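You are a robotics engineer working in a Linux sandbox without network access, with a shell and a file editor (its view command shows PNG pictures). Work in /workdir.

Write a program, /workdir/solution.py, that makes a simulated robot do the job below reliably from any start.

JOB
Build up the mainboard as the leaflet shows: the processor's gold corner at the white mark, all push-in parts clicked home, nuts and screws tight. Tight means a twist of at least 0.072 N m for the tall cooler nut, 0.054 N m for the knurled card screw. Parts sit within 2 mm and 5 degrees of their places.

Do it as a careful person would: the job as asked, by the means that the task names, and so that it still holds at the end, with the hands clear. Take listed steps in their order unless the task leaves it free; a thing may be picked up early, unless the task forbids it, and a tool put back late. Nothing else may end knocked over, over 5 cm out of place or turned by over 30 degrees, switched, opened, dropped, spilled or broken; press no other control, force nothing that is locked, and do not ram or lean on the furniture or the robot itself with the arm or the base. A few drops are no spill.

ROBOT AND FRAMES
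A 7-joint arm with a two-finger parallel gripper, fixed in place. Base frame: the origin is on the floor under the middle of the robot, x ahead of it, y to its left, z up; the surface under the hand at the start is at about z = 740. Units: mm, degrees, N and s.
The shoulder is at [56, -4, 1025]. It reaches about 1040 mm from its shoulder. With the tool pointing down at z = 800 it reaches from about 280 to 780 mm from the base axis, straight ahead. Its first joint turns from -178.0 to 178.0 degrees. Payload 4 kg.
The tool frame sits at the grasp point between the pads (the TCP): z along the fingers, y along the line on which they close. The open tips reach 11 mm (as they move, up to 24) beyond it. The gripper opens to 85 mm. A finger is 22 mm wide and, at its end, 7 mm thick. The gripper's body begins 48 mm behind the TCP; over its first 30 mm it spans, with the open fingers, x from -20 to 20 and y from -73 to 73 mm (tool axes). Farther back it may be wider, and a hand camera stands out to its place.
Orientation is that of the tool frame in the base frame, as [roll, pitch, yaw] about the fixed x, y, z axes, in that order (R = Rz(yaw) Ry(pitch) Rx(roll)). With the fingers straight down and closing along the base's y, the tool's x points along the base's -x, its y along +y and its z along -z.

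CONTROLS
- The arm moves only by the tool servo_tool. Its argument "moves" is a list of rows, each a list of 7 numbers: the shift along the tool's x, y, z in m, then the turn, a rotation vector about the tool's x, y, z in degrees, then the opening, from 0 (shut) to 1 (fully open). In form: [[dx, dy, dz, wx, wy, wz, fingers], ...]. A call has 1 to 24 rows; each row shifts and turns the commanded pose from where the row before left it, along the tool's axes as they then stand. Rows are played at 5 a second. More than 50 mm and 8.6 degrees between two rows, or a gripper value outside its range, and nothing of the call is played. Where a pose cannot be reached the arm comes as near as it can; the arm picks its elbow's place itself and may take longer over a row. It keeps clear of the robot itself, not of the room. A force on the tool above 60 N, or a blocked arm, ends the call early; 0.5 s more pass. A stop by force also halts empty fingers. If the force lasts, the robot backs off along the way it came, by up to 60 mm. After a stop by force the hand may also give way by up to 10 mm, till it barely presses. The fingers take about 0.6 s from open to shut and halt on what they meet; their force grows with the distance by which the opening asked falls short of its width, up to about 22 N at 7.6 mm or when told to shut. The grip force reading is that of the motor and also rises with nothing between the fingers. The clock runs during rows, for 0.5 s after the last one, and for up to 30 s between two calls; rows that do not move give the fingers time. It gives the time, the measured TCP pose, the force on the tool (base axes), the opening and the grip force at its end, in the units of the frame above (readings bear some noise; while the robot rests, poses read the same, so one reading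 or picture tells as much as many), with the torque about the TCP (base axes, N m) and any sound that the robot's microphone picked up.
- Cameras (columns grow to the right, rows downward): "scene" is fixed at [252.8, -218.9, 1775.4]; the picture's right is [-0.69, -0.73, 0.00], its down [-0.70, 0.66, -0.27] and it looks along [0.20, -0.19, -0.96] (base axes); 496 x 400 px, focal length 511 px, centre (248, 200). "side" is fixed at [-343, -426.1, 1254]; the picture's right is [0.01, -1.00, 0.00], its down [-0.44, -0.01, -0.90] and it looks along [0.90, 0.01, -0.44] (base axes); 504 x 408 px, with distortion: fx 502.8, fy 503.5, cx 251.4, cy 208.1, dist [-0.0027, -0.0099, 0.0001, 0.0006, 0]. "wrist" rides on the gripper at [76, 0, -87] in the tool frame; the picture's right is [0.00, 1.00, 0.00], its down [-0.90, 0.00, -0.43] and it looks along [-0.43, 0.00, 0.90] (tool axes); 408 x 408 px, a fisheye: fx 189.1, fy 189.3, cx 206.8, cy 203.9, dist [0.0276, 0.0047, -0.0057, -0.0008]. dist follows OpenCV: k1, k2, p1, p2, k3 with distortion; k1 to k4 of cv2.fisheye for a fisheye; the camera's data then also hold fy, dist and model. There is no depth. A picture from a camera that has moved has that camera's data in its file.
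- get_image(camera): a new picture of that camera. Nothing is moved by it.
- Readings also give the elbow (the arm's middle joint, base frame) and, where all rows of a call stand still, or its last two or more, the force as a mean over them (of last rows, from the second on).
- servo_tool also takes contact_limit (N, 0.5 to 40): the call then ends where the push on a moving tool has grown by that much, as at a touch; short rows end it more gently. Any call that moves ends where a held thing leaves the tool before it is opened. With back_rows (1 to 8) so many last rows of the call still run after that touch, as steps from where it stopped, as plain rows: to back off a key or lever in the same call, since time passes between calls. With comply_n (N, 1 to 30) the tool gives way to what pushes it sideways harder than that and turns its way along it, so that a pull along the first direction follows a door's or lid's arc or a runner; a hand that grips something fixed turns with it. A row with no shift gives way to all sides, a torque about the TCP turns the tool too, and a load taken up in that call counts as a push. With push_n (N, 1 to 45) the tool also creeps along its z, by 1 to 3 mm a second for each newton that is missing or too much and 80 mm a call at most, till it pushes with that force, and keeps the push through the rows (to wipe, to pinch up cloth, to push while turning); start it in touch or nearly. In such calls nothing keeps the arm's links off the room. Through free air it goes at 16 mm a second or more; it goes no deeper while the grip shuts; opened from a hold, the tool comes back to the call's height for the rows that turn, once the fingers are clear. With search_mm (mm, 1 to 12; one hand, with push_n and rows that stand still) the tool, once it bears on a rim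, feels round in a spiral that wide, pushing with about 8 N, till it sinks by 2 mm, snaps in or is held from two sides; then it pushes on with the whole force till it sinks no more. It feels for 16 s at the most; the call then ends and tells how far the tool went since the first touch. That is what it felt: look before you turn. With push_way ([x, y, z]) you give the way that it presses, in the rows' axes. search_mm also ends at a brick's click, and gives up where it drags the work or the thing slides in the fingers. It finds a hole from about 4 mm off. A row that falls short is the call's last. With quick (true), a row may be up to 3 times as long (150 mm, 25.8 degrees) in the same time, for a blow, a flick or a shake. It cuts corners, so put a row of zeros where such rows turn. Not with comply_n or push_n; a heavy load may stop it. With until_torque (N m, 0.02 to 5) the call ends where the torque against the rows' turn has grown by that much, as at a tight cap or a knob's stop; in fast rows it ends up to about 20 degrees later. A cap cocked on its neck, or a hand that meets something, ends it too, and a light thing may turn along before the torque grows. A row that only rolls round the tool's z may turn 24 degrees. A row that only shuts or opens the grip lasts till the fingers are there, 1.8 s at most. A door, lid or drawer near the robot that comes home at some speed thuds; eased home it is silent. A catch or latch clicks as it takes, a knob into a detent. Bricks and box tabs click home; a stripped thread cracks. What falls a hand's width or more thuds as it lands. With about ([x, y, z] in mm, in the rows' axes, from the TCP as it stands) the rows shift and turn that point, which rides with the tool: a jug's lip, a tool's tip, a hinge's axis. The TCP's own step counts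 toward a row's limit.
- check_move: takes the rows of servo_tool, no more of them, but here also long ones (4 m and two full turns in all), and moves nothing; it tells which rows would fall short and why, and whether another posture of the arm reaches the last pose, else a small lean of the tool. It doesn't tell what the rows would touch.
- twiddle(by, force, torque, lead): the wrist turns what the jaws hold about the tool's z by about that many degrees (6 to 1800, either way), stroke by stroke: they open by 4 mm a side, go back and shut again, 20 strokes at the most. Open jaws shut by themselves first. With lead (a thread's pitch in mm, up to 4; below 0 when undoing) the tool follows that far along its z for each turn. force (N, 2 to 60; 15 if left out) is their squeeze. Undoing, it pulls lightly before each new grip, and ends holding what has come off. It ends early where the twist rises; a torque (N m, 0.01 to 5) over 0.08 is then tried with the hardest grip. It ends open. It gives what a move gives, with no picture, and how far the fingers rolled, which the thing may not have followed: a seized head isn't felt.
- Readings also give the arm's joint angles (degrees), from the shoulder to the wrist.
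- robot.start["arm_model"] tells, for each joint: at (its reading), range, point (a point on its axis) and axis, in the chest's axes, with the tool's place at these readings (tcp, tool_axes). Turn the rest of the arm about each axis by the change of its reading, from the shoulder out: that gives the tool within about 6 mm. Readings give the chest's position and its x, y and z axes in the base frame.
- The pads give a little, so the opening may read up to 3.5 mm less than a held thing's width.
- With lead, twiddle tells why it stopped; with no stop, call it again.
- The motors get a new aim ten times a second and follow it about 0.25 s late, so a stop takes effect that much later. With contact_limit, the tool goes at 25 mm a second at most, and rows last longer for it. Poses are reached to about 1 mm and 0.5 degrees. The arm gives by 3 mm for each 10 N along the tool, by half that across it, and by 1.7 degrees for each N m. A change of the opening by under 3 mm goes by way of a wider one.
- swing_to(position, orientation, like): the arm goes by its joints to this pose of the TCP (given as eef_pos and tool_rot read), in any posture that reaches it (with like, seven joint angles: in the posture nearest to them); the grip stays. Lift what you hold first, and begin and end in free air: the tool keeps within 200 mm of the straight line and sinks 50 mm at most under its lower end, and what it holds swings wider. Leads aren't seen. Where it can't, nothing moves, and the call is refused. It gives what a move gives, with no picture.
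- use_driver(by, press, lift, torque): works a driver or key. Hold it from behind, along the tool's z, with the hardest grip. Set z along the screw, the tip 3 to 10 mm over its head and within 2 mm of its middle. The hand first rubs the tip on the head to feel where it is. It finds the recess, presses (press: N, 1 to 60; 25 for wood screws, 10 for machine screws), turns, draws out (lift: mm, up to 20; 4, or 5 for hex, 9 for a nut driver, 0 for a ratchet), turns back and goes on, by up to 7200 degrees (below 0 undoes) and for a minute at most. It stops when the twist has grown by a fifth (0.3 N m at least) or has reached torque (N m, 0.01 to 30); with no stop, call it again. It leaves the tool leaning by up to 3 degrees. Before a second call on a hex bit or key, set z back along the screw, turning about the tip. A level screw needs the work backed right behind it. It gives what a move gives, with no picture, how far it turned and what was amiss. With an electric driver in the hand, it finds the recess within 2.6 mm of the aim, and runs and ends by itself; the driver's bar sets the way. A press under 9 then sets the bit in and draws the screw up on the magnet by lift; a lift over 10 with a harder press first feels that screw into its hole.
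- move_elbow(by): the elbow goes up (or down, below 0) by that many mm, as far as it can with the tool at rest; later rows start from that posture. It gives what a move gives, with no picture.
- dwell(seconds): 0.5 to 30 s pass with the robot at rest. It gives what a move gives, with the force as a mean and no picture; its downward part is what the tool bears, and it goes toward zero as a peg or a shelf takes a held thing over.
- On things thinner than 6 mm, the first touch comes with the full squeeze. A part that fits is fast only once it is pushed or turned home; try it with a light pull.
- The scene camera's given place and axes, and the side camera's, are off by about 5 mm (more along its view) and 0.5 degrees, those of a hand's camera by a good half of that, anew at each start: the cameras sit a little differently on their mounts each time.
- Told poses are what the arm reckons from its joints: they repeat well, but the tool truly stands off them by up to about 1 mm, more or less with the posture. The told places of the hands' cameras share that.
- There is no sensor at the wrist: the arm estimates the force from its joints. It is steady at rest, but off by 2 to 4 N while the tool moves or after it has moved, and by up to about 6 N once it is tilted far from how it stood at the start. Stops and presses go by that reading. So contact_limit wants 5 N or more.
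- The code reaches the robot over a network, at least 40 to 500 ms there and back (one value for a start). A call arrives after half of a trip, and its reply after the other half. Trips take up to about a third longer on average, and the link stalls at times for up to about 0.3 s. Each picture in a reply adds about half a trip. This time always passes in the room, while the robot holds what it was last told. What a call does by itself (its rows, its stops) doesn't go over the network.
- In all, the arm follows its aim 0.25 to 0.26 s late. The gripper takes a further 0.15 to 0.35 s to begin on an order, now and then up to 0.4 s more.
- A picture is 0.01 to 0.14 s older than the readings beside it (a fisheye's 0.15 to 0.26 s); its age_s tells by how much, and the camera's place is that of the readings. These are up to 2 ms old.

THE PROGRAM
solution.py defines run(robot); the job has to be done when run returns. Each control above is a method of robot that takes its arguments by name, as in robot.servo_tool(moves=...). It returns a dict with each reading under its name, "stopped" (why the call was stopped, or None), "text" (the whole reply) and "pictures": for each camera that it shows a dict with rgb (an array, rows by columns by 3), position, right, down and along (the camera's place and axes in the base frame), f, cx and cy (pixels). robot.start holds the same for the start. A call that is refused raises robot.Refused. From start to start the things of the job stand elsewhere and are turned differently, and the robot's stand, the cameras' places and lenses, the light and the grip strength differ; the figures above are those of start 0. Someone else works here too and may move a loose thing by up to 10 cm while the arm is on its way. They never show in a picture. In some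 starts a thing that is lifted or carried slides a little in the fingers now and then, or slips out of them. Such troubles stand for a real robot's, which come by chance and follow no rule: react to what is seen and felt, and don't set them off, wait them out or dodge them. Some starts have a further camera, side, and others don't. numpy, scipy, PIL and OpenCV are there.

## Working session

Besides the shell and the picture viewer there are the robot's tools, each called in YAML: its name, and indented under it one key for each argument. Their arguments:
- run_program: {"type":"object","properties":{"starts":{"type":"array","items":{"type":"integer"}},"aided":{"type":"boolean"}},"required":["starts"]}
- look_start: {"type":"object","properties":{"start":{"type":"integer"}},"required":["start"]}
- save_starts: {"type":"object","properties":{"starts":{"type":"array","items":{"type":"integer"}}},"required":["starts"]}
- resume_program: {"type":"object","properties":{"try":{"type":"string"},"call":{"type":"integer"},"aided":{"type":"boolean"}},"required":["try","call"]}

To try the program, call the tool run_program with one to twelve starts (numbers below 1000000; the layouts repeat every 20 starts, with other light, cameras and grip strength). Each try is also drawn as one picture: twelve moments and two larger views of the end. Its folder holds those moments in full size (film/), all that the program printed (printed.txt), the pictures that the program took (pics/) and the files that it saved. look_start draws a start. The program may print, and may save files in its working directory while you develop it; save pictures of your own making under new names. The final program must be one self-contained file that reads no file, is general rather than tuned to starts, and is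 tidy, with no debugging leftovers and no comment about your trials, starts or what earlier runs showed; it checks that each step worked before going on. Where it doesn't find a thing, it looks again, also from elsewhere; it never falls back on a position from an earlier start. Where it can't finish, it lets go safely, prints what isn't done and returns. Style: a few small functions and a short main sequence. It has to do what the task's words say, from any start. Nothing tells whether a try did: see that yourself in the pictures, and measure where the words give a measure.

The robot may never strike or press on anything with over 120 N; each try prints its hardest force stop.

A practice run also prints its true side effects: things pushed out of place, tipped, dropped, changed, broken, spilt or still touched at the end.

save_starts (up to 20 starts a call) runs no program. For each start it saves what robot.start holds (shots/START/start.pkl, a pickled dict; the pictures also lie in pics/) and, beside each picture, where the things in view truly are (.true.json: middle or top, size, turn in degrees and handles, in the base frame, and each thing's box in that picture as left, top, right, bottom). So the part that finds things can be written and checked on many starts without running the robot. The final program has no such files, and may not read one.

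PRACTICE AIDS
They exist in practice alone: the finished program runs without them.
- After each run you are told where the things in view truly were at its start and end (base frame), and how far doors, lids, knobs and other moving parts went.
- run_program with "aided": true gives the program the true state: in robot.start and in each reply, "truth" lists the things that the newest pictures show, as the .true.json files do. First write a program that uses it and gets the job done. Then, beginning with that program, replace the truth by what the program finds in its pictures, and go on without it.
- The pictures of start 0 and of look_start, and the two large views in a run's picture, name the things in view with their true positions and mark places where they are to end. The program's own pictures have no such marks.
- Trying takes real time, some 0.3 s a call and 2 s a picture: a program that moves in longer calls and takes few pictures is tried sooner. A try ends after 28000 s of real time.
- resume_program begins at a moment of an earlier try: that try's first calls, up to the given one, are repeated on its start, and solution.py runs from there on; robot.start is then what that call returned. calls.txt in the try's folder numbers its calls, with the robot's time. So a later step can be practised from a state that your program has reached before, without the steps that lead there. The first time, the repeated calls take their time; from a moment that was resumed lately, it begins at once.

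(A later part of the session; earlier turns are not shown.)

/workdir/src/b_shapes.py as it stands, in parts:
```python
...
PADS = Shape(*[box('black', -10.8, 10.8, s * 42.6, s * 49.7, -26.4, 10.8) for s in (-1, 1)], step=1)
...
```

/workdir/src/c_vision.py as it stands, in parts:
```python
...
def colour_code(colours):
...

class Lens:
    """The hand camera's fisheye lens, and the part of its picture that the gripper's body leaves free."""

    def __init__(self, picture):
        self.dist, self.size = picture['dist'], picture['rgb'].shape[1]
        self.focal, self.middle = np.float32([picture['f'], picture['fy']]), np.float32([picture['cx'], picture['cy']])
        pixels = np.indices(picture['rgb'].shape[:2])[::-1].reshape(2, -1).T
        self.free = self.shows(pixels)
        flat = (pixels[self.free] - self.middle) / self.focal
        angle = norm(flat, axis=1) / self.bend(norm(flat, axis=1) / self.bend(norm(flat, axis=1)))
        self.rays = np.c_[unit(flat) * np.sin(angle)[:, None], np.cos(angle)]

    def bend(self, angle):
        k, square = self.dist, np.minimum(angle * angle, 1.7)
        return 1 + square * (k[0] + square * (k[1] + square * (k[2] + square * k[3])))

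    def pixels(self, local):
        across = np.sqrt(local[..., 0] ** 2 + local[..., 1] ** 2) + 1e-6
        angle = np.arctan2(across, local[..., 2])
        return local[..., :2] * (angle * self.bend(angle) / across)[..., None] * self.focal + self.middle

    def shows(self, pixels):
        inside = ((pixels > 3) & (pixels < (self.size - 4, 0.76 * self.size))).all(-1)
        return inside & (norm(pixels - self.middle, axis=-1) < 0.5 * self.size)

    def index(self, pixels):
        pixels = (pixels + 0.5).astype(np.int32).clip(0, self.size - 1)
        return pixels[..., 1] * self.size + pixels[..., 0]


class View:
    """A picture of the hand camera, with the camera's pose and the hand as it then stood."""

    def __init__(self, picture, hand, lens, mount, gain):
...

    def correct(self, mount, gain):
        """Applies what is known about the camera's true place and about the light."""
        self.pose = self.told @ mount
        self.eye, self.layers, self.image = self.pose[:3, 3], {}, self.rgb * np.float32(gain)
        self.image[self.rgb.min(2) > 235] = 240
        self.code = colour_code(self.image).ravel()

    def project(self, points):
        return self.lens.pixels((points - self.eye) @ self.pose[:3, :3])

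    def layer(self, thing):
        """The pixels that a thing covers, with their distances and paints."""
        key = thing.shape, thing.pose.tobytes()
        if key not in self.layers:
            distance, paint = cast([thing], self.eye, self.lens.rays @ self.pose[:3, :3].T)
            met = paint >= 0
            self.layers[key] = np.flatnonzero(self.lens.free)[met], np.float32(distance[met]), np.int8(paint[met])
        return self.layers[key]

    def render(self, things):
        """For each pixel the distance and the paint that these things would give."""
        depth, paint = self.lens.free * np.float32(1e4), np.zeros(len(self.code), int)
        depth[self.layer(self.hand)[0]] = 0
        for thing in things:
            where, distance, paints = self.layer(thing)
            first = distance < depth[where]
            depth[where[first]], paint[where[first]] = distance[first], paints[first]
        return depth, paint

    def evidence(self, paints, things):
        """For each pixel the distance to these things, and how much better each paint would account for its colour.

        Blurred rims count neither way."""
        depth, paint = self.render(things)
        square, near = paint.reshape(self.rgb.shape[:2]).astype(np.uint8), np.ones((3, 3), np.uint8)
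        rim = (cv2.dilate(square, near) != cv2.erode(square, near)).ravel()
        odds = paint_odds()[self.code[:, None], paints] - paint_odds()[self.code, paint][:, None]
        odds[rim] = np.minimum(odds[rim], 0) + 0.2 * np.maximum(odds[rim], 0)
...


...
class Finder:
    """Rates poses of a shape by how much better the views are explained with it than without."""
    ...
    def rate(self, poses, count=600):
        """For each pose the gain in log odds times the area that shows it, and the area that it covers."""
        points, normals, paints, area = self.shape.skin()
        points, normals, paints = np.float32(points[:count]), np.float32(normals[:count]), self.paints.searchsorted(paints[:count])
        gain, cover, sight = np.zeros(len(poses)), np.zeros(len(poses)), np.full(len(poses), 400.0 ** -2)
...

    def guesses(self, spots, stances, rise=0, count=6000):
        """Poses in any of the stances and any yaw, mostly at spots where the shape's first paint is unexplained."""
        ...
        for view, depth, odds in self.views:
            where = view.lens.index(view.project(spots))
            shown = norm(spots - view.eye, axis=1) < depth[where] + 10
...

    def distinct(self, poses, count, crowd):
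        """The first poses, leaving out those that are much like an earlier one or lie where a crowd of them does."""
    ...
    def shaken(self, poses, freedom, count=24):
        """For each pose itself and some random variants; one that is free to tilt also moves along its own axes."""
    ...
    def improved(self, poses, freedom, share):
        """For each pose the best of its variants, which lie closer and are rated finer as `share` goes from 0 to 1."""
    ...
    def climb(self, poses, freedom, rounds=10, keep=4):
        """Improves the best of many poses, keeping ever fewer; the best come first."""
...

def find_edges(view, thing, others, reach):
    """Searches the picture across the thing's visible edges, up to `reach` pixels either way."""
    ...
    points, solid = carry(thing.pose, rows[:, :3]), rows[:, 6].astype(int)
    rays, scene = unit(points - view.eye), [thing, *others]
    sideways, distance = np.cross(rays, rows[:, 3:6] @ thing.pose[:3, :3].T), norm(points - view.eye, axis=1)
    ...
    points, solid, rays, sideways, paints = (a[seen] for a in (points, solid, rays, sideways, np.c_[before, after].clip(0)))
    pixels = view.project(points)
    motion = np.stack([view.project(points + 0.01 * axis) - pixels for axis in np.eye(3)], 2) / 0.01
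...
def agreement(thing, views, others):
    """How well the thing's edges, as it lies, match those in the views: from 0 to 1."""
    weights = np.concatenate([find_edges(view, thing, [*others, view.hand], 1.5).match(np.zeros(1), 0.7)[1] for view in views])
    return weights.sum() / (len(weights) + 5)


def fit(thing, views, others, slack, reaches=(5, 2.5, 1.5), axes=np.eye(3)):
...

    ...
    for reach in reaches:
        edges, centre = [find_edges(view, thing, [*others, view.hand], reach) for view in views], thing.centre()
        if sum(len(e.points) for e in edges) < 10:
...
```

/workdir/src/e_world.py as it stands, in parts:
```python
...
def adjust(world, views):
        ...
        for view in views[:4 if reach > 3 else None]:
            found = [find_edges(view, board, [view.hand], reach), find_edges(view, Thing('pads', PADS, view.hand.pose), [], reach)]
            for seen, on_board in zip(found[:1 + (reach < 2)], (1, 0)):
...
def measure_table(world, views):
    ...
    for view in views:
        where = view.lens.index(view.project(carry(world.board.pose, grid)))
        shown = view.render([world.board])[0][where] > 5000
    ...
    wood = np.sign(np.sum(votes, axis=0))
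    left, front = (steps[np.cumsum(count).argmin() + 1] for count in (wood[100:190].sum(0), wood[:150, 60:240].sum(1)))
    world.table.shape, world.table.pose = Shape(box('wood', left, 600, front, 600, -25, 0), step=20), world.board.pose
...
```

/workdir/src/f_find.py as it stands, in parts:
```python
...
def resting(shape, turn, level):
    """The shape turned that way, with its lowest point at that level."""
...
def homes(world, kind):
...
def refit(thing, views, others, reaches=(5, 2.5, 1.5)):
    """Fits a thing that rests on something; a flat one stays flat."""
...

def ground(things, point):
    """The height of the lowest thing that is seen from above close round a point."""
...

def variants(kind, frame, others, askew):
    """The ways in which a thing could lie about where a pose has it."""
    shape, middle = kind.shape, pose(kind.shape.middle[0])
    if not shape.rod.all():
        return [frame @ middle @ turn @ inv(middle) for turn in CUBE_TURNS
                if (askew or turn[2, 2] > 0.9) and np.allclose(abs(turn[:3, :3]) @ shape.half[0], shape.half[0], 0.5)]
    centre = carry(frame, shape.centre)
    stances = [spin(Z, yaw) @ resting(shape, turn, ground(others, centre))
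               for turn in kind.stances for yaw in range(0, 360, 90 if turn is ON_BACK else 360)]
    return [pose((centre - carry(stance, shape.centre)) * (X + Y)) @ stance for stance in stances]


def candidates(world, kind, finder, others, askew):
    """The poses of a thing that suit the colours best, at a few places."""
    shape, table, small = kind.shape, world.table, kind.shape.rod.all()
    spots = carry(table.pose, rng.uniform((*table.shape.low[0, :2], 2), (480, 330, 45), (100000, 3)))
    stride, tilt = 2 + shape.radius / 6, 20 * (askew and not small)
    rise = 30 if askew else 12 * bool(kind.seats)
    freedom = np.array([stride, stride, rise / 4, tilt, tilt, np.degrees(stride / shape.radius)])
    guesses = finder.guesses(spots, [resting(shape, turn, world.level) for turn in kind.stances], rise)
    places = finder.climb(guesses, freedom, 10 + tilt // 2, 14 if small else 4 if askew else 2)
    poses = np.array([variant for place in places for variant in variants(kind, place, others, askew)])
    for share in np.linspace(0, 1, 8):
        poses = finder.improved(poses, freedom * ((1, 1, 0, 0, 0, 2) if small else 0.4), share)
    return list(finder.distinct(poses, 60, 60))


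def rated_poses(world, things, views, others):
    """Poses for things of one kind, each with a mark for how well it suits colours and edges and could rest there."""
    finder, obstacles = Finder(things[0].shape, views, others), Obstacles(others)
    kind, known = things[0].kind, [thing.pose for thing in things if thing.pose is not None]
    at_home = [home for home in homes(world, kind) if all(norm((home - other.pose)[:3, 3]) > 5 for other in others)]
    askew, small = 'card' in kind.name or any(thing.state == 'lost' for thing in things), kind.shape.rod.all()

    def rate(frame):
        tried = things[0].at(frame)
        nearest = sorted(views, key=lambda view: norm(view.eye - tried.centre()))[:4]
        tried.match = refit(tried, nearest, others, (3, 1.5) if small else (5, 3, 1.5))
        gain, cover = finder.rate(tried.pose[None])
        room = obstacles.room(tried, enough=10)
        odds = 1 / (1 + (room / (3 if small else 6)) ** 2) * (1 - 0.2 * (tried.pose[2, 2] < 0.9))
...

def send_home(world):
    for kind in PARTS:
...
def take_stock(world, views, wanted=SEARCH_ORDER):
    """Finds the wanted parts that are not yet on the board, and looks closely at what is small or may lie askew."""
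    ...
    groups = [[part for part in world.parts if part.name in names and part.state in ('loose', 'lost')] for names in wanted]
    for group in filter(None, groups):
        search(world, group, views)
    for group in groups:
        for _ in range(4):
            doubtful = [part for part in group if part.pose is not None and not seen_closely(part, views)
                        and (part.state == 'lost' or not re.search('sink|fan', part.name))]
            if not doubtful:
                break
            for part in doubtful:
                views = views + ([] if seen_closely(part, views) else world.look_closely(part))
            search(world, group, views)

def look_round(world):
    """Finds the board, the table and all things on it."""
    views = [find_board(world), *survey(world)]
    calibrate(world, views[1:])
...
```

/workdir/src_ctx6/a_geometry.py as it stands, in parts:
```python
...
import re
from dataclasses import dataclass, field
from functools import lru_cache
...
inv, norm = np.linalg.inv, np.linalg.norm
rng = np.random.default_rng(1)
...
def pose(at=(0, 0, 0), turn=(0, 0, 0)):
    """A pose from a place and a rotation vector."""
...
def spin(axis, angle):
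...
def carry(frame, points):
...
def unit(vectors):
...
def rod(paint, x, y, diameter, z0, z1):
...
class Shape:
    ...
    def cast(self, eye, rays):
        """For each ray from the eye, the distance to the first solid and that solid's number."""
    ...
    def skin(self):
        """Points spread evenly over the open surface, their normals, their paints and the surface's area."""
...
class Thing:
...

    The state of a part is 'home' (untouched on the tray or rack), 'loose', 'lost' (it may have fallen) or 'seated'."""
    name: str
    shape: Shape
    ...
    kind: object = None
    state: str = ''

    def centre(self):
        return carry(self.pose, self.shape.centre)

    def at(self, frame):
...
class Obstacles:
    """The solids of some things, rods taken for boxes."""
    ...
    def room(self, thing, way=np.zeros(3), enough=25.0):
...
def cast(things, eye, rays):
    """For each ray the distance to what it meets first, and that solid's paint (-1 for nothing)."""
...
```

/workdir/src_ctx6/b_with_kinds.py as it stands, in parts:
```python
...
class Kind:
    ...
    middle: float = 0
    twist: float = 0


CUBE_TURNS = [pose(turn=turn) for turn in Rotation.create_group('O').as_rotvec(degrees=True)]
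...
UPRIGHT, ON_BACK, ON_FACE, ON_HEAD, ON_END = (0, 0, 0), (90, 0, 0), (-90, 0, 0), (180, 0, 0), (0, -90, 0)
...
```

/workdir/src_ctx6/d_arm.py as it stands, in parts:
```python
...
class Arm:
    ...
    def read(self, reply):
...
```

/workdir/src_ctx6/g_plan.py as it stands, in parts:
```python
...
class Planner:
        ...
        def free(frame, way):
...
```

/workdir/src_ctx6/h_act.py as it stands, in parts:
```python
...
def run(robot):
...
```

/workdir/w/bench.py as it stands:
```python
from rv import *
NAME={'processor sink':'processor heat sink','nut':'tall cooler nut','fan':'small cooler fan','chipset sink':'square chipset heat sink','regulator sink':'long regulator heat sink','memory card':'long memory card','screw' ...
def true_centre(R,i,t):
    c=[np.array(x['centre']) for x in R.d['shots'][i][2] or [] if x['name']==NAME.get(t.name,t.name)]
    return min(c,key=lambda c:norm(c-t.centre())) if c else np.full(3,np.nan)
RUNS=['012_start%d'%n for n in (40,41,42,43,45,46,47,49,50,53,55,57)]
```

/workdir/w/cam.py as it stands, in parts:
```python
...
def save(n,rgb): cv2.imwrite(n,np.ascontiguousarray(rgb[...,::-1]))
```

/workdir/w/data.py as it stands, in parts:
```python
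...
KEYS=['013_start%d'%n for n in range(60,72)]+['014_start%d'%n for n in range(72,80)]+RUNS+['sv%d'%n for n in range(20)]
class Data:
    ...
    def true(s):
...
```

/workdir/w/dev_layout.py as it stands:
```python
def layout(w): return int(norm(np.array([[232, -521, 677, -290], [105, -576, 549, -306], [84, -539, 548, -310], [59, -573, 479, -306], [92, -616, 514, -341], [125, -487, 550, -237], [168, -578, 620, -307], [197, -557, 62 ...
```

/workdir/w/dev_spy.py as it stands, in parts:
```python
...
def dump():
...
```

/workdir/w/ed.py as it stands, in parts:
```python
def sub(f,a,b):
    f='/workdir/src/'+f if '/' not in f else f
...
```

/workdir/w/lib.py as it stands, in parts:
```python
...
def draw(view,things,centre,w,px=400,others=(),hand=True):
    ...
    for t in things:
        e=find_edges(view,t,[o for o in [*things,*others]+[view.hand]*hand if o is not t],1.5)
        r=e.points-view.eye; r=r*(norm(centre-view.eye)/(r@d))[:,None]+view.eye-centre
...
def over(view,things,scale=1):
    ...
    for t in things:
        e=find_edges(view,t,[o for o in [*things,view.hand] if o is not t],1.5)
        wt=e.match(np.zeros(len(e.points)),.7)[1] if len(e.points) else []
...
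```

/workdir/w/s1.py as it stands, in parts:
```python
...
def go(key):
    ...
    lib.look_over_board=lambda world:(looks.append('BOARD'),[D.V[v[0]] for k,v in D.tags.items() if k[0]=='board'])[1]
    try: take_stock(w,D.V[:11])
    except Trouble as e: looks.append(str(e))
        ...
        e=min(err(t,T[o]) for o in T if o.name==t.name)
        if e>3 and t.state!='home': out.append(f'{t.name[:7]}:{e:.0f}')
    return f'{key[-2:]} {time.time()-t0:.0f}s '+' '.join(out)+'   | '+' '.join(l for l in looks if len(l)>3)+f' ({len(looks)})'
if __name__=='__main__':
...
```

```bash
cd /workdir/w; export OMP_NUM_THREADS=1 OPENBLAS_NUM_THREADS=1; python3 - <<'E'
from ed import *
sub('e_world.py',"np.cumsum(count).argmin() + 1] for count in (wood[100:190].sum(0), wood[:150, 60:240].sum(1)))","np.cumsum(near.clip(-0.2, 1).sum(0)).argmin() + 1] for near in (wood[100:190], wood[:150, 60:240].T))")
E
cut -c1-170 ../runs/013_start68/log.txt | sed -n '30,110p'; python3 c8.py
```

```text
   #30 picture 8
   #31 t43 servo_tool 7  [111.5  11.5 177. ] F [-1.  -1.7 -0.5] Tz 0.12 w 85.3 j3 -19 
   #32 t44 dwell 0  [111.   11.6 177.3] F [-0.8 -1.5 -1.3] Tz 0.12 w 85.3 j3 -19 
   #33 picture 9
   #34 t46 servo_tool 7  [311.3  11.2 177.7] F [-0.3 -0.7 -2.2] Tz -0.08 w 85.3 j3 -19 
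   #35 t47 dwell 0  [310.7  11.2 177.7] F [-0.5 -0.2 -1.5] Tz -0.04 w 85.3 j3 -19 
   #36 picture 10
   #37 t59 servo_tool 14  [-110.3   53.8  110.1] F [ 0.1 -0.2 -2.1] Tz 0.02 w 85.3 j3 -5 
   #38 t60 dwell 0  [-110.2   53.9  110.2] F [ 0.5 -1.1 -2.6] Tz 0.0 w 85.3 j3 -5 
   #39 picture 11
   #40 t62 servo_tool 5  [10.3 53.6 95.6] F [-0.8 -0.9 -1.4] Tz -0.02 w 85.3 j3 -3 
   #41 t63 dwell 0  [10.4 53.6 95.5] F [-1.5 -1.2 -0.6] Tz 0.06 w 85.3 j3 -3 
   #42 picture 12
   #43 t64 servo_tool 1  [10.4 53.6 95.5] F [-2.  -0.8 -1.2] Tz -0.01 w 85.3 j3 -3 
   #44 t72 swing_to 0  [109.8 -54.2  95.1] F [-1.3 -1.9 -1.7] Tz -0.18 w 85.3 j3 -0 
   #45 t73 servo_tool 1  [110.1 -54.   95.2] F [-1.5 -1.  -1.5] Tz -0.19 w 85.3 j3 -0 
   #46 t74 dwell 0  [110.1 -54.   95.2] F [-1.2 -1.2 -1.5] Tz -0.18 w 85.3 j3 -0 
   #47 picture 13
   #48 t76 servo_tool 5  [-10.3 -54.2  94.8] F [ 0.5 -1.6 -0.4] Tz -0.28 w 85.3 j3 -1 
   #49 t77 dwell 0  [-10.2 -54.3  94.8] F [ 1.2 -1.8 -1.5] Tz -0.35 w 85.3 j3 -1 
   #50 picture 14
   #51 t78 servo_tool 1  [-10.2 -54.2  94.8] F [ 1.3 -1.9 -1.8] Tz -0.37 w 85.3 j3 -1 
   #52 t85 swing_to 0  [379.6  21.7  83.6] F [-2.2 -0.3 -1. ] Tz -0.05 w 85.3 j3 2 
   #53 t86 servo_tool 1  [379.8  21.4  82.8] F [-1.2 -0.2 -1.1] Tz -0.05 w 85.3 j3 2 
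   #54 t87 dwell 0  [379.8  21.4  82.9] F [-1.1 -0.2 -0.9] Tz -0.05 w 85.3 j3 2 
   #55 picture 15
   #56 t88 servo_tool 1  [379.8  21.4  82.9] F [-0.9 -0.6 -0.2] Tz -0.04 w 85.3 j3 2 
   #57 t96 swing_to 0  [452.2 -51.9  83.4] F [ 0.2 -0.4  0.7] Tz -0.24 w 85.3 j3 2 
   #58 t96 servo_tool 1  [451.9 -51.7  83.2] F [-0.1 -0.1 -0.3] Tz -0.19 w 85.3 j3 2 
   #59 t97 dwell 0  [451.9 -51.7  83.2] F [ 0.3 -0.3 -1.1] Tz -0.23 w 85.3 j3 2 
   #60 picture 16
   #61 t102 servo_tool 21  [ 229.7 -126.8  100.1] F [-0.2 -2.5 -2.4] Tz 0.11 w 85.3 j3 7 
   #62 t103 dwell 0  [ 229.9 -126.7  100. ] F [-1.1 -2.3 -2.2] Tz 0.04 w 85.3 j3 7 
   #63 picture 17
   #64 t108 servo_tool 21  [ 299.  -197.4  102. ] F [ 2.  -0.2 -3.6] Tz -0.04 w 85.3 j3 -12 
   #65 t110 dwell 0  [ 299.  -197.4  101.8] F [ 2.3 -0.5 -2.7] Tz -0.01 w 85.3 j3 -12 
   #66 picture 18
   #67 t114 servo_tool 21  [ 174.6 -138.3  101.3] F [-1.9 -1.5 -1.5] Tz 0.08 w 85.3 j3 6 
   #68 t116 dwell 0  [ 174.7 -138.5  101. ] F [-0.6 -2.7 -2.8] Tz 0.12 w 85.3 j3 6 
   #69 picture 19
   #70 t120 servo_tool 21  [ 248.2 -202.9  100.8] F [ 1.3 -0.2 -0.7] Tz -0.29 w 85.3 j3 -14 
   #71 t122 dwell 0  [ 248.2 -202.9  100.7] F [ 0.8 -0.3 -0.4] Tz -0.3 w 85.3 j3 -14 
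   #72 picture 20
   #73 t127 servo_tool 21  [263.8 -30.1  95.6] F [-0.2 -1.5 -1. ] Tz 0.08 w 85.3 j3 5 
   #74 t128 dwell 0  [263.5 -30.2  95.2] F [-0.9 -1.4 -1.2] Tz 0.04 w 85.3 j3 5 
   #75 picture 21
   #76 t133 servo_tool 21  [338.4 -96.   96.3] F [ 1.2  0.3 -0.7] Tz -0.01 w 85.3 j3 -5 
   #77 t134 dwell 0  [338.4 -96.1  96. ] F [ 0.7 -0.7 -1.3] Tz -0.1 w 85.3 j3 -5 
   #78 picture 22
   #79 t139 servo_tool 20  [129.6 -56.7  91.8] F [-1.1 -0.8 -0.2] Tz -0.01 w 85.3 j3 9 
   #80 t140 dwell 0  [129.8 -56.7  91.6] F [ 0.7 -1.2  0.5] Tz -0.07 w 85.3 j3 9 
   #81 picture 23
   #82 t145 servo_tool 21  [ 215.4 -109.3   92. ] F [ 0.6  0.3 -1.4] Tz -0.11 w 85.3 j3 -10 
   #83 t146 dwell 0  [ 215.4 -109.3   91.9] F [ 0.4  1.2 -1.1] Tz -0.07 w 85.3 j3 -10 
   #84 picture 24
   #85 t150 servo_tool 20  [ 97.8  65.2 135. ] F [-1.   0.2 -1. ] Tz -0.18 w 85.3 j3 6 
   #86 t152 dwell 0  [ 98.   65.2 135. ] F [-0.4 -0.6 -1.5] Tz -0.19 w 85.3 j3 6 
   #87 picture 25
   #88 t153 servo_tool 1  [ 98.   65.2 135. ] F [-0.2 -0.4 -1.9] Tz -0.18 w 85.3 j3 6 
   #89 t160 swing_to 0  [167.2  36.7 135.3] F [-0.3 -0.9 -1.6] Tz -0.12 w 85.3 j3 0 
   #90 t160 servo_tool 1  [167.2  36.7 135.4] F [-0.3 -1.2 -1.6] Tz -0.14 w 85.3 j3 0 
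   #91 t162 dwell 0  [167.2  36.7 135.4] F [-0.2 -1.3 -2.3] Tz -0.15 w 85.3 j3 0 
   #92 picture 26
   #93 t167 servo_tool 21  [ -10.6 -141.5  122.6] F [0.9 0.  0.4] Tz -0.01 w 85.3 j3 21 
   #94 t168 dwell 0  [ -10.5 -141.4  122.3] F [ 1.7 -0.5 -0.2] Tz 0.0 w 85.3 j3 21 
   #95 picture 27
   #96 t173 servo_tool 21  [  67.8 -168.   122.6] F [ 0.8 -0.9 -1.4] Tz -0.17 w 85.3 j3 -2 
   #97 t174 dwell 0  [  67.9 -168.   122.6] F [ 0.6  0.1 -1.1] Tz -0.15 w 85.3 j3 -2 
   #98 picture 28
   #99 t178 servo_tool 19  [-141.6 -220.7   99.1] F [-1.7 -0.4 -1.2] Tz -0.22 w 85.3 j3 12 
   #100 t179 dwell 0  [-141.5 -220.6   99. ] F [-1.6 -0.4 -1.2] Tz -0.18 w 85.3 j3 12 
   #101 picture 29
   #102 t184 servo_tool 21  [ -48.1 -220.2   99.4] F [-1.4 -1.4 -2.6] Tz -0.19 w 85.3 j3 -7 
   #103 t186 dwell 0  [ -48.  -220.3   99.4] F [-1.1 -1.4 -3.2] Tz -0.17 w 85.3 j3 -7 
   #104 picture 30
   #105 t190 servo_tool 19  [-236.  -134.3  122.5] F [-0.2  0.7  0.5] Tz -0.25 w 85.3 j3 10 
   #106 t191 dwell 0  [-235.8 -134.5  122.3] F [-0.2 -0.1  0.3] Tz -0.17 w 85.3 j3 10 
   #107 picture 31
   #108 t196 servo_tool 21  [-156.9 -114.6  122.3] F [-1.1 -1.3 -3.1] Tz -0.18 w 85.3 j3 -12 
   #109 t197 dwell 0  [-156.8 -114.4  122.3] F [-1.8 -1.1 -3.9] Tz -0.18 w 85.3 j3 -12 
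   #110 picture 32
sv18 [-399.56 -224.47] [0.01 0.   0.  ] [-0.  0. -0.] [1.04 1.04 1.03]
```

```bash
cd /workdir/w; export OMP_NUM_THREADS=1 OPENBLAS_NUM_THREADS=1; python3 - <<'E'
from ed import *
sub('a_geometry.py','''    The state of a part is 'home' (untouched on the tray or rack), 'loose', 'lost' (it may have fallen) or 'seated'."""''','''    The state of a part is 'home' (untouched on the tray or rack), 'loose', 'lost' (it may have fallen) or 'seated'.
    `views` are the pictures that its pose was taken from, and `mark` tells how well it suits them."""''')
sub('a_geometry.py',"    state: str = ''\n","    state: str = ''\n    views: list = ()\n    mark: float = 0\n")
sub('a_geometry.py',"from dataclasses import dataclass, field","from dataclasses import dataclass")
cut('f_find.py','def ground(','def send_home','''def variants(kind, frame, others, askew):
    """The ways in which a thing could lie about where a pose has it."""
    shape, middle = kind.shape, pose(kind.shape.middle[0])
    if not shape.rod.all():
        return [frame @ middle @ turn @ inv(middle) for turn in CUBE_TURNS
                if (askew or turn[2, 2] > 0.9) and np.allclose(abs(turn[:3, :3]) @ shape.half[0], shape.half[0], 0.5)]
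    centre = carry(frame, shape.centre)
    grounds = centre[2] + 500 - cast(others, centre + 500 * Z, unit(np.array([X, Y, -X, -Y]) * 6 - 500 * Z))[0]
    stances = [spin(Z, yaw) @ resting(shape, turn, ground) for ground in {grounds.min().round(), grounds.max().round()}
               for turn in kind.stances for yaw in range(0, 360, 90 if turn is ON_BACK else 360)]
    return [pose((centre - carry(stance, shape.centre)) * (X + Y)) @ stance for stance in stances]


def candidates(world, kind, finder, others, askew):
    """The poses of a thing that suit the colours best, at a few places."""
    shape, table, small = kind.shape, world.table, kind.shape.rod.all()
    spots = carry(table.pose, rng.uniform((*table.shape.low[0, :2], 2), (480, 330, 45), (100000, 3)))
    stride, tilt = 2 + shape.radius / 6, 20 * (askew and not small)
    rise = 30 if askew else 12 * bool(kind.seats)
    freedom = np.array([stride, stride, rise / 4, tilt, tilt, np.degrees(stride / shape.radius)])
    guesses = finder.guesses(spots, [resting(shape, turn, world.level) for turn in kind.stances], rise)
    places = finder.climb(guesses, freedom, 10 + tilt // 2, 10 if small else 4 if askew else 2)
    poses = np.array([variant for place in places for variant in variants(kind, place, others, askew)])
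    for share in np.linspace(0, 1, 8):
        poses = finder.improved(poses, freedom * ((1, 1, 0, 0, 0, 2) if small else 0.4), share)
    return list(finder.distinct(poses, 40, 4 if small else 40))


def placings(world, things, views, others):
    """Things of one kind in many poses, each marked for how well it suits colours and edges and could rest there."""
    kind, known = things[0].kind, [thing.pose for thing in things if thing.pose is not None]
    finder, obstacles = Finder(kind.shape, views, others), Obstacles(others)
    at_home = [home for home in homes(world, kind) if all(norm((home - other.pose)[:3, 3]) > 5 for other in others)]
    askew, small = 'card' in kind.name or any(thing.state == 'lost' for thing in things), kind.shape.rod.all()

    def placed(frame):
        tried = things[0].at(frame)
        tried.views = sorted(views, key=lambda view: norm(view.eye - tried.centre()) + 500 * (not view.shows(tried.centre())))[:4]
        match = refit(tried, tried.views, others, (3, 1.5) if small else (5, 3, 1.5))
        gain, cover = finder.rate(tried.pose[None])
        odds = 1 / (1 + (obstacles.room(tried, enough=10) / (3 if small else 6)) ** 2) * (1 - 0.2 * (tried.pose[2, 2] < 0.9))
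        for home in at_home:
            if norm((tried.pose - home)[:3, 3] * (1, 1, 0.5)) < 3 and tried.pose[2, 2] > 0.99:
                odds, tried.pose[2, 3] = 1.5, home[2, 3]
        tried.mark = match ** 2 * odds * max(gain[0] + 0.8 * cover[0], 0.01 * cover[0]) / kind.shape.skin()[3]
        tried.info = match, odds, gain[0] / (cover[0] + 1e-9)
        return tried

    found = [placed(frame) for frame in at_home + known + candidates(world, kind, finder, others, askew)]
    for rank in (3, 2, 1, 0, 0) * 4 * int(askew and not small):
        near = sorted(found, key=lambda tried: -tried.mark)[rank % len(found)].pose
        found.append(placed(finder.shaken(near[None], np.array([4, 4, 4, 8, 8, 5]))[0, 1 + len(found) % 2]))
    return found


def search(world, things, views):
    """Shares the best poses out among things that look alike, no two at one place."""
    others, found = world.others(*things), []
    for name in dict.fromkeys(thing.name for thing in things):
        found += placings(world, [thing for thing in things if thing.name == name], views, others)
    found.sort(key=lambda tried: -tried.mark)
    marks, best = np.zeros((len(things), len(found))), {}
    for tried in reversed(found):
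        place = next(n for n, first in enumerate(found) if norm(first.centre() - tried.centre()) < 17)
        for n in np.flatnonzero([thing.kind is tried.kind for thing in things]):
            marks[n, place], best[n, place] = np.sqrt(tried.mark * tried.shape.skin()[3]) + 1, tried
    for n, place in zip(*linear_sum_assignment(marks, maximize=True)):
        if (n, place) in best:
            things[n].pose, things[n].views, things[n].mark = best[n, place].pose, best[n, place].views, best[n, place].mark
            things[n].info = best[n, place].info


''')
cut('f_find.py',"    for group in groups:\n        for _ in range(4)","\n\ndef look_round",'''    for group in filter(None, groups):
        seen = []
        for _ in range(4):
            unseen = [part for part in group if all(norm(part.centre() - point) > 30 for point in seen)]
            doubtful = group if unseen else [part for part in group if part.mark < part.kind.sure]
            for part in unseen:
                views, seen = views + world.look_closely(part), [*seen, part.centre()]
            if doubtful:
                search(world, doubtful, views)
''')
sub('b_with_kinds.py',"    twist: float = 0\n","    twist: float = 0\n    sure: float = 0.015\n")
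sub('c_vision.py','''    def layer(self''','''    def shows(self, point):
        pixel = self.project(point)
        return self.lens.shows(pixel) and self.lens.index(pixel) not in self.layer(self.hand)[0]

    def layer(self''')
s=open('s1.py').read()
s=s.replace("take_stock(w,D.V[:11])","take_stock(w,D.V[:15] if D.tags else D.V[:11])").replace("    return f'{key[-2:]} {time","    pickle.dump([(t.name,t.pose,t.mark,getattr(t,'info',0),min(err(t,T[o]) for o in T if o.name==t.name)) for t in T],open(f'/tmp/stock_{key}.pkl','wb'))\n    return f'{key[-2:]} {time")
s=s.replace("out.append(f'{t.name[:7]}:{e:.0f}')","out.append(f'{t.name[:7]}:{e:.0f}(m{1000*t.mark:.0f})')")
open('s1.py','w').write(s)
E
cat > s5.py <<'E'
from data import *
M={}
for f in sorted(glob.glob('/tmp/stock_*.pkl')):
    for name,p,m,info,e in load(f):
        if info: M.setdefault(name,[]).append((m,e,f[-6:-4],info))
for name,L in M.items():
    L.sort(); print(name,'median %.0f'%(1000*L[len(L)//2][0]),' '.join(f'{k}:{1000*m:.0f}(q{i[0]:.2f} o{i[1]:.1f} g{i[2]:.1f})'+(f'E{e:.0f}' if e>3 else '') for m,e,k,i in L[:5]))
E
time timeout 570 python3 s1.py 0 10; python3 s5.py
```

```text
60 90s    |  (11)
61 85s stand:10(m15) beeper:12(m147)   |  (11)
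62 79s    |  (11)
63 83s    |  (11)
64 76s    |  (11)
65 84s    |  (11)
66 90s    |  (11)
67 84s screw:23(m84)   |  (11)
68 104s stand:510(m58) rack:540(m46) nut:351(m10) nut:366(m9)   | nut? nut? nut? (12)
69 102s beeper:162(m19)   | bee? bee? (12)
tray median 502 60:391(q0.55 o1.0 g3.6) 65:400(q0.53 o1.0 g4.0) 67:451(q0.58 o1.0 g3.8) 63:456(q0.56 o1.0 g4.0) 69:497(q0.58 o1.0 g4.1)
stand median 243 61:15(q0.12 o1.0 g3.1)E10 68:58(q0.24 o1.0 g2.6)E510 60:154(q0.38 o1.0 g3.2) 62:193(q0.42 o1.0 g3.3) 67:242(q0.46 o1.0 g3.3)
rack median 229 68:46(q0.23 o1.0 g2.1)E540 62:146(q0.40 o1.0 g2.2) 69:182(q0.42 o1.0 g2.6) 64:222(q0.46 o1.0 g2.9) 63:229(q0.45 o1.0 g3.0)
beeper median 137 69:19(q0.30 o0.7 g1.1)E162 66:59(q0.35 o1.0 g1.6) 60:66(q0.36 o1.0 g1.6) 63:86(q0.46 o0.9 g1.7) 62:116(q0.45 o1.0 g2.0)
regulator sink median 140 60:87(q0.29 o1.0 g3.4) 65:89(q0.28 o1.0 g4.4) 67:95(q0.28 o1.0 g4.1) 62:107(q0.32 o1.0 g3.7) 64:138(q0.37 o1.0 g3.7)
chipset sink median 274 62:198(q0.42 o0.7 g4.9) 65:204(q0.36 o1.0 g5.3) 63:228(q0.41 o0.9 g4.9) 69:264(q0.40 o1.0 g4.8) 64:268(q0.42 o1.0 g4.9)
processor sink median 199 62:157(q0.40 o1.0 g2.9) 65:162(q0.39 o1.0 g3.2) 63:166(q0.40 o1.0 g3.1) 60:192(q0.41 o1.0 g3.2) 66:197(q0.44 o1.0 g2.9)
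nut median 71 68:9(q0.14 o1.0 g1.3)E366 68:10(q0.16 o0.8 g1.3)E351 67:40(q0.41 o1.5 g-0.1) 69:50(q0.45 o1.0 g0.4) 60:53(q0.35 o1.0 g1.2)
fan median 299 63:197(q0.40 o0.9 g3.6) 65:244(q0.42 o1.0 g3.6) 60:246(q0.44 o1.0 g3.4) 67:281(q0.45 o0.9 g3.7) 69:294(q0.47 o1.0 g3.8)
network card median 117 60:69(q0.34 o0.5 g3.1) 63:73(q0.31 o0.7 g2.6) 61:83(q0.43 o0.5 g3.0) 65:89(q0.31 o0.8 g3.5) 69:110(q0.33 o0.8 g3.1)
graphics card median 103 68:18(q0.42 o0.1 g3.6) 60:39(q0.30 o1.0 g2.4) 67:65(q0.34 o0.4 g4.2) 66:86(q0.36 o0.4 g4.4) 61:95(q0.35 o0.6 g3.7)
screw median 184 67:84(q0.47 o0.6 g2.2)E23 65:110(q0.44 o0.8 g2.4) 62:148(q0.50 o1.0 g2.3) 62:150(q0.49 o0.9 g2.5) 66:152(q0.49 o1.0 g2.1)
real	7m28.903s
user	14m1.705s
sys	0m30.779s
```

```bash
cd /workdir/w; export OMP_NUM_THREADS=1 OPENBLAS_NUM_THREADS=1; cat > prof.py <<'E'
from s1 import *
import cProfile,pstats
cProfile.run('print(go(KEYS[2]))','/tmp/prof'); pstats.Stats('/tmp/prof').sort_stats('cumtime').print_stats(32)
E
python3 prof.py | cut -c1-150 | grep -v "^$" | tail -36 &
cat > v6.py <<'E'
from data import *
ims=[]
for k,name in [(1,'beeper'),(7,'screw')]:
    D=Data(KEYS[k]); T=D.true(); w=D.w; S=load(f'/tmp/stock_{KEYS[k]}.pkl')
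    for t in T: t.pose=T[t]
    f=max([s for s in S if s[0]==name],key=lambda s:s[4]); i,p=min([(i,p) for i,p in enumerate(w.parts) if p.name==name],key=lambda e:norm((e[1].pose-f[1])[:3,3]))
    for q in (p,p.at(f[1])):
        for v in [*near(D.V[:15],p.centre(),3),*[D.V[j] for j in D.tags['close',i]+D.tags['hover',i]]]:
            ims.append(label(draw(v,[q],p.centre(),50,220,others=w.others(p)),f'{k} {name}'))
save('t.png',tile(ims,6))
E
python3 v6.py; wait
```

```text
         15340770 function calls (15340101 primitive calls) in 89.602 seconds
   Ordered by: cumulative time
   List reduced from 405 to 32 due to restriction <32>
   ncalls  tottime  percall  cumtime  percall filename:lineno(function)
        1    0.000    0.000   89.641   89.641 {built-in method builtins.exec}
        1    0.000    0.000   89.641   89.641 <string>:1(<module>)
        1    0.000    0.000   89.641   89.641 /workdir/w/s1.py:10(go)
        1    0.001    0.001   88.706   88.706 /workdir/src/f_find.py:105(take_stock)
       17    0.009    0.001   88.703    5.218 /workdir/src/f_find.py:81(search)
       21    0.007    0.000   88.604    4.219 /workdir/src/f_find.py:54(placings)
       21    0.058    0.003   50.377    2.399 /workdir/src/f_find.py:39(candidates)
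      839   18.777    0.022   47.639    0.057 /workdir/src/c_vision.py:128(rate)
      418    0.025    0.000   35.213    0.084 /workdir/src/c_vision.py:191(improved)
      400    0.015    0.000   26.642    0.067 /workdir/src/f_find.py:61(placed)
       21    0.027    0.001   25.429    1.211 /workdir/src/c_vision.py:197(climb)
      400    0.005    0.000   24.298    0.061 /workdir/src/f_find.py:17(refit)
      400    0.062    0.000   24.292    0.061 /workdir/src/c_vision.py:276(fit)
    12654    3.711    0.000   22.807    0.002 /workdir/src/a_geometry.py:218(cast)
     3880    1.401    0.000   22.402    0.006 /workdir/src/c_vision.py:229(find_edges)
    63677   17.498    0.000   21.012    0.000 /workdir/src/c_vision.py:44(pixels)
    69094    7.164    0.000   16.050    0.000 /workdir/src/a_geometry.py:105(cast)
       21    0.004    0.000   11.548    0.550 /workdir/src/c_vision.py:124(__init__)
      423    2.055    0.005   11.544    0.027 /workdir/src/c_vision.py:100(evidence)
    11640    0.061    0.000    8.946    0.001 /workdir/src/c_vision.py:238(<genexpr>)
      423    0.595    0.001    8.860    0.021 /workdir/src/c_vision.py:90(render)
    12566    0.669    0.000    8.260    0.001 /workdir/src/c_vision.py:81(layer)
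   392758    6.052    0.000    6.052    0.000 {method 'reduce' of 'numpy.ufunc' objects}
   621846    1.549    0.000    5.848    0.000 /workdir/src/a_geometry.py:110(<genexpr>)
    29676    3.911    0.000    3.911    0.000 {built-in method numpy._core._multiarray_umath.c_einsum}
    63679    3.515    0.000    3.515    0.000 /workdir/src/c_vision.py:40(bend)
       21    0.896    0.043    3.292    0.157 /workdir/src/c_vision.py:147(guesses)
    22841    1.508    0.000    2.834    0.000 /workdir/src/c_vision.py:53(index)
    70598    0.041    0.000    2.263    0.000 {method 'min' of 'numpy.ndarray' objects}
    28643    0.416    0.000    2.223    0.000 /workdir/src/c_vision.py:74(project)
```

View /workdir/w/t.png

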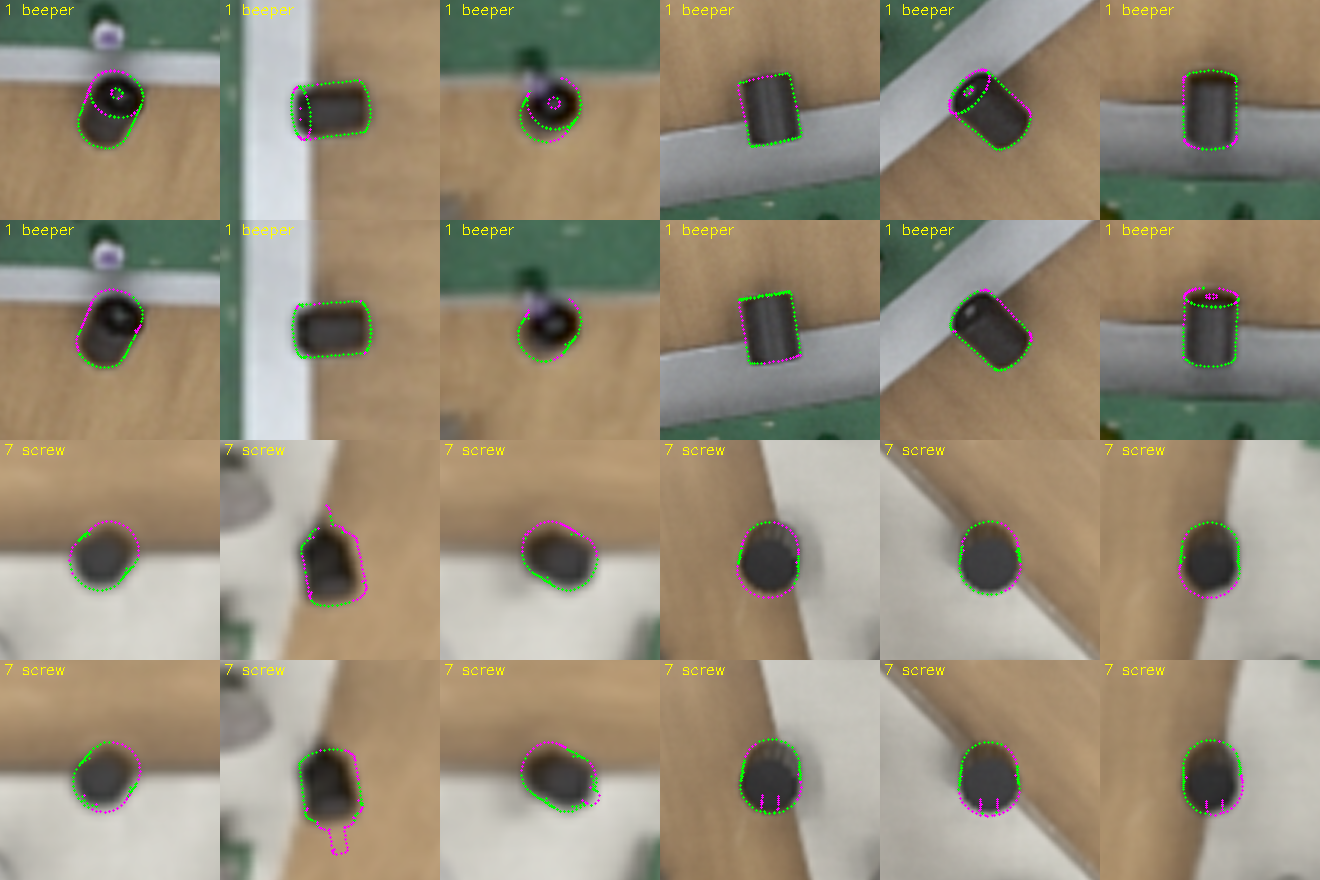

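```bash
cd /workdir/w; export OMP_NUM_THREADS=1 OPENBLAS_NUM_THREADS=1
python3 - <<'E'
from ed import *
cut('c_vision.py','class Lens:','class View:','''class Lens:
    """The hand camera's fisheye lens, and the part of its picture that the gripper's body leaves free."""

    def __init__(self, picture):
        self.size, self.focal, self.middle = picture['rgb'].shape[1], (picture['f'], picture['fy']), (picture['cx'], picture['cy'])
        angles = np.linspace(0.01, 1.2, 100)
        radii = angles * np.polyval([*picture['dist'][::-1], 1], angles ** 2)
        self.scale = np.polyfit(np.cos(angles), radii / np.sin(angles), 4).tolist()
        pixels = np.indices(picture['rgb'].shape[:2])[::-1].reshape(2, -1).T
        self.free = self.shows(pixels)
        flat = (pixels[self.free] - self.middle) / self.focal
        angle = np.interp(norm(flat, axis=1), radii, angles)
        self.rays = np.c_[unit(flat) * np.sin(angle)[:, None], np.cos(angle)]

    def pixels(self, x, y, z):
        """The column and the row that show a point in the camera's frame."""
        distance = np.sqrt(x * x + y * y + z * z)
        cosine, scale = z / distance, self.scale[0]
        for factor in self.scale[1:]:
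            scale = scale * cosine + factor
        scale = (scale + 1e4 * (z < 0)) / distance
        return x * scale * self.focal[0] + self.middle[0], y * scale * self.focal[1] + self.middle[1]

    def shows(self, pixels):
        inside = ((pixels > 3) & (pixels < (self.size - 4, 0.76 * self.size))).all(-1)
        return inside & (norm(pixels - self.middle, axis=-1) < 0.5 * self.size)

    def index(self, column, row):
        column, row = ((value + 0.5).clip(0, self.size - 1).astype(np.int32) for value in (column, row))
        return row * self.size + column


''')
sub('c_vision.py','scale = (scale + 1e4 * (z < 0)) / distance','scale = scale / distance')
cut('c_vision.py','    def correct(self','    def layer(','''    def correct(self, mount, gain):
        """Applies what is known about the camera's true place and about the light."""
        self.pose = self.told @ mount
        self.eye, self.layers, self.scene, self.image = self.pose[:3, 3], {}, None, self.rgb * np.float32(gain)
        self.image[self.rgb.min(2) > 235] = 240
        self.code = colour_code(self.image).ravel()

    def local(self, points):
        return np.moveaxis((points - self.eye) @ self.pose[:3, :3], -1, 0)

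    def project(self, points):
        return np.stack(self.lens.pixels(*self.local(points)), -1)

    def index(self, points):
        return self.lens.index(*self.lens.pixels(*self.local(points)))

    def shows(self, point):
        return self.lens.free[self.index(point)] and self.index(point) not in self.layer(self.hand)[0]

''')
cut('c_vision.py','    def render(','    def evidence(','''    def render(self, things):
        """For each pixel the distance and the paint that these things would give; what the hand hides is at distance 0."""
        scene = [(thing.shape, thing.pose.tobytes()) for thing in things]
        if scene != self.scene:
            self.scene, self.depth, self.paint = scene, self.lens.free * np.float32(1e4), np.zeros(len(self.code), np.int8)
            self.depth[self.layer(self.hand)[0]] = 0
            for where, distance, paints in map(self.layer, things):
                first = distance < self.depth[where]
                self.depth[where[first]], self.paint[where[first]] = distance[first], paints[first]
        return self.depth, self.paint

    def meets(self, thing, others, rays):
        """For each ray the distance to what it meets first and its paint."""
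        (depth, paint), (distance, own), where = self.render(others), cast([thing], self.eye, rays), self.index(self.eye + rays)
        front = distance < np.where(thing.shape is PADS, 1e4, depth[where] + distance / 100)
        return np.where(front, distance, depth[where]), np.where(front, own, paint[where])

''')
cut('c_vision.py','        points, normals, paints = np.float32','    def guesses(','''        points, normals = np.float32(np.c_[points, np.ones(len(points))][:count].T), np.float32(normals[:count].T)
        paints, heights = np.int32(self.paints.searchsorted(paints[:count])), (points[:3] * normals).sum(0)
        gain, cover, sight = np.zeros(len(poses)), np.zeros(len(poses)), np.full(len(poses), 400.0 ** -2)
        centres = poses[:, :3, :3] @ self.shape.centre + poses[:, :3, 3]
        for view, depth, odds in self.views:
            squares = ((centres - view.eye) ** 2).sum(1)
            near = view.lens.free[view.index(centres)] | (squares < 9 * self.shape.radius ** 2)
            local = np.float32(inv(view.pose)[:3] @ poses[near])
            x, y, z = (local[:, k] @ points for k in range(3))
            facing = -np.einsum('ni,nij->nj', local[:, :, 3], local[:, :, :3]) @ normals - heights
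            distance, where = np.sqrt(x * x + y * y + z * z), view.lens.index(*view.lens.pixels(x, y, z))
            behind = depth.take(where)
            weight = np.maximum(facing, 0) / (distance * distance * distance) * (distance < behind + 4)
            gain[near] += (weight * odds.take(where * len(self.paints) + paints)).mean(1) * area
            cover[near] += weight.mean(1) * area
            sight[near] += (behind > 0).mean(1) / squares[near]
        return gain / sight, cover / sight

''')
sub('c_vision.py',"where = view.lens.index(view.project(spots))","where = view.index(spots)")
sub('e_world.py',"where = view.lens.index(view.project(carry(world.board.pose, grid)))","where = view.index(carry(world.board.pose, grid))")
cut('c_vision.py','    rays, scene = unit(points','    pixels = view.project(points)','''    rays, distance = unit(points - view.eye), norm(points - view.eye, axis=1)
    sideways = np.cross(rays, rows[:, 3:6] @ thing.pose[:3, :3].T)
    seen = view.lens.free[view.index(points)] & (norm(sideways, axis=1) > 0.25)
    seen[seen] = view.meets(thing, others, rays[seen])[0] > distance[seen] - 0.4
    points, solid, rays, sideways, distance = (a[seen] for a in (points, solid, rays, unit(sideways), distance))
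    (near, before), (far, after) = (view.meets(thing, others, unit(rays + s * sideways / view.lens.focal[0])) for s in (-0.8, 0.8))
    seen = (before != after) | (abs(near - far) > 0.04 * distance)
    points, solid, rays, sideways, paints = (a[seen] for a in (points, solid, rays, sideways, np.c_[before, after]))
''')
sub('c_vision.py',"find_edges(view, thing, [*others, view.hand], 1.5)","find_edges(view, thing, others, 1.5)")
sub('c_vision.py',"find_edges(view, thing, [*others, view.hand], reach)","find_edges(view, thing, others, reach)")
sub('e_world.py',"find_edges(view, board, [view.hand], reach)","find_edges(view, board, [], reach)")
s=open('lib.py').read().replace("[o for o in [*things,*others]+[view.hand]*hand if o is not t]","[o for o in [*things,*others] if o is not t]").replace("[o for o in [*things,view.hand] if o is not t]","[o for o in things if o is not t]")
open('lib.py','w').write(s)
E
cat > t3.py <<'E'
from data import *
D=Data(KEYS[0]); L=D.w.lens; p=D.R.d['shots'][0][0]
a=np.radians(np.arange(1,180,8.)); th=a*np.polyval([*p['dist'][::-1],1],np.minimum(a*a,1.7))
print(np.c_[np.degrees(a),th*L.focal[0],L.pixels(np.sin(a),0*a,np.cos(a))[0]-L.middle[0]].round(2).T)
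E
python3 t3.py; python3 prof.py | cut -c1-150 | grep -v "^$" | head -24
```

```text
[[  1.     9.    17.    25.    33.    41.    49.    57.    65.    73.    81.    89.    97.   105.   113.   121.   129.   137.   145.   153.   161.   169.   177.  ]
 [  3.3   29.72  56.25  82.95 109.94 137.29 164.99 192.94 220.74 247.5  274.24 301.32 328.41 355.49 382.58 409.66 436.75 463.83 490.92 518.   545.09 572.17 599.26]
 [  3.3   29.72  56.25  82.96 109.94 137.28 165.   192.95 220.74 247.56 272.14 292.73 307.3  313.89 310.93 297.68 274.39 242.27 203.26 159.59 113.28  65.8   17.96]]
62 38s    |  (11)
Wed Dec 23 18:29:27 2026    /tmp/prof
         8608212 function calls (8594304 primitive calls) in 38.881 seconds
   Ordered by: cumulative time
   List reduced from 427 to 32 due to restriction <32>
   ncalls  tottime  percall  cumtime  percall filename:lineno(function)
        1    0.000    0.000   38.918   38.918 {built-in method builtins.exec}
        1    0.000    0.000   38.918   38.918 <string>:1(<module>)
        1    0.000    0.000   38.918   38.918 /workdir/w/s1.py:10(go)
        1    0.000    0.000   38.078   38.078 /workdir/src/f_find.py:105(take_stock)
       17    0.015    0.001   38.075    2.240 /workdir/src/f_find.py:81(search)
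       21    0.006    0.000   37.985    1.809 /workdir/src/f_find.py:54(placings)
       21    0.051    0.002   13.986    0.666 /workdir/src/f_find.py:39(candidates)
      389    0.013    0.000   13.757    0.035 /workdir/src/f_find.py:61(placed)
      828    3.610    0.004   12.044    0.015 /workdir/src/c_vision.py:142(rate)
      389    0.005    0.000   11.657    0.030 /workdir/src/f_find.py:17(refit)
      389    0.049    0.000   11.652    0.030 /workdir/src/c_vision.py:292(fit)
       21    0.003    0.000   10.208    0.486 /workdir/src/c_vision.py:138(__init__)
      423    1.983    0.005   10.204    0.024 /workdir/src/c_vision.py:114(evidence)
     3836    1.228    0.000    9.860    0.003 /workdir/src/c_vision.py:245(find_edges)
    12522    1.073    0.000    9.251    0.001 /workdir/src/a_geometry.py:218(cast)
      418    0.016    0.000    8.232    0.020 /workdir/src/c_vision.py:207(improved)
    11931    0.465    0.000    7.781    0.001 /workdir/src/c_vision.py:97(render)
    12058    3.847    0.000    7.648    0.001 /workdir/src/a_geometry.py:105(cast)
```

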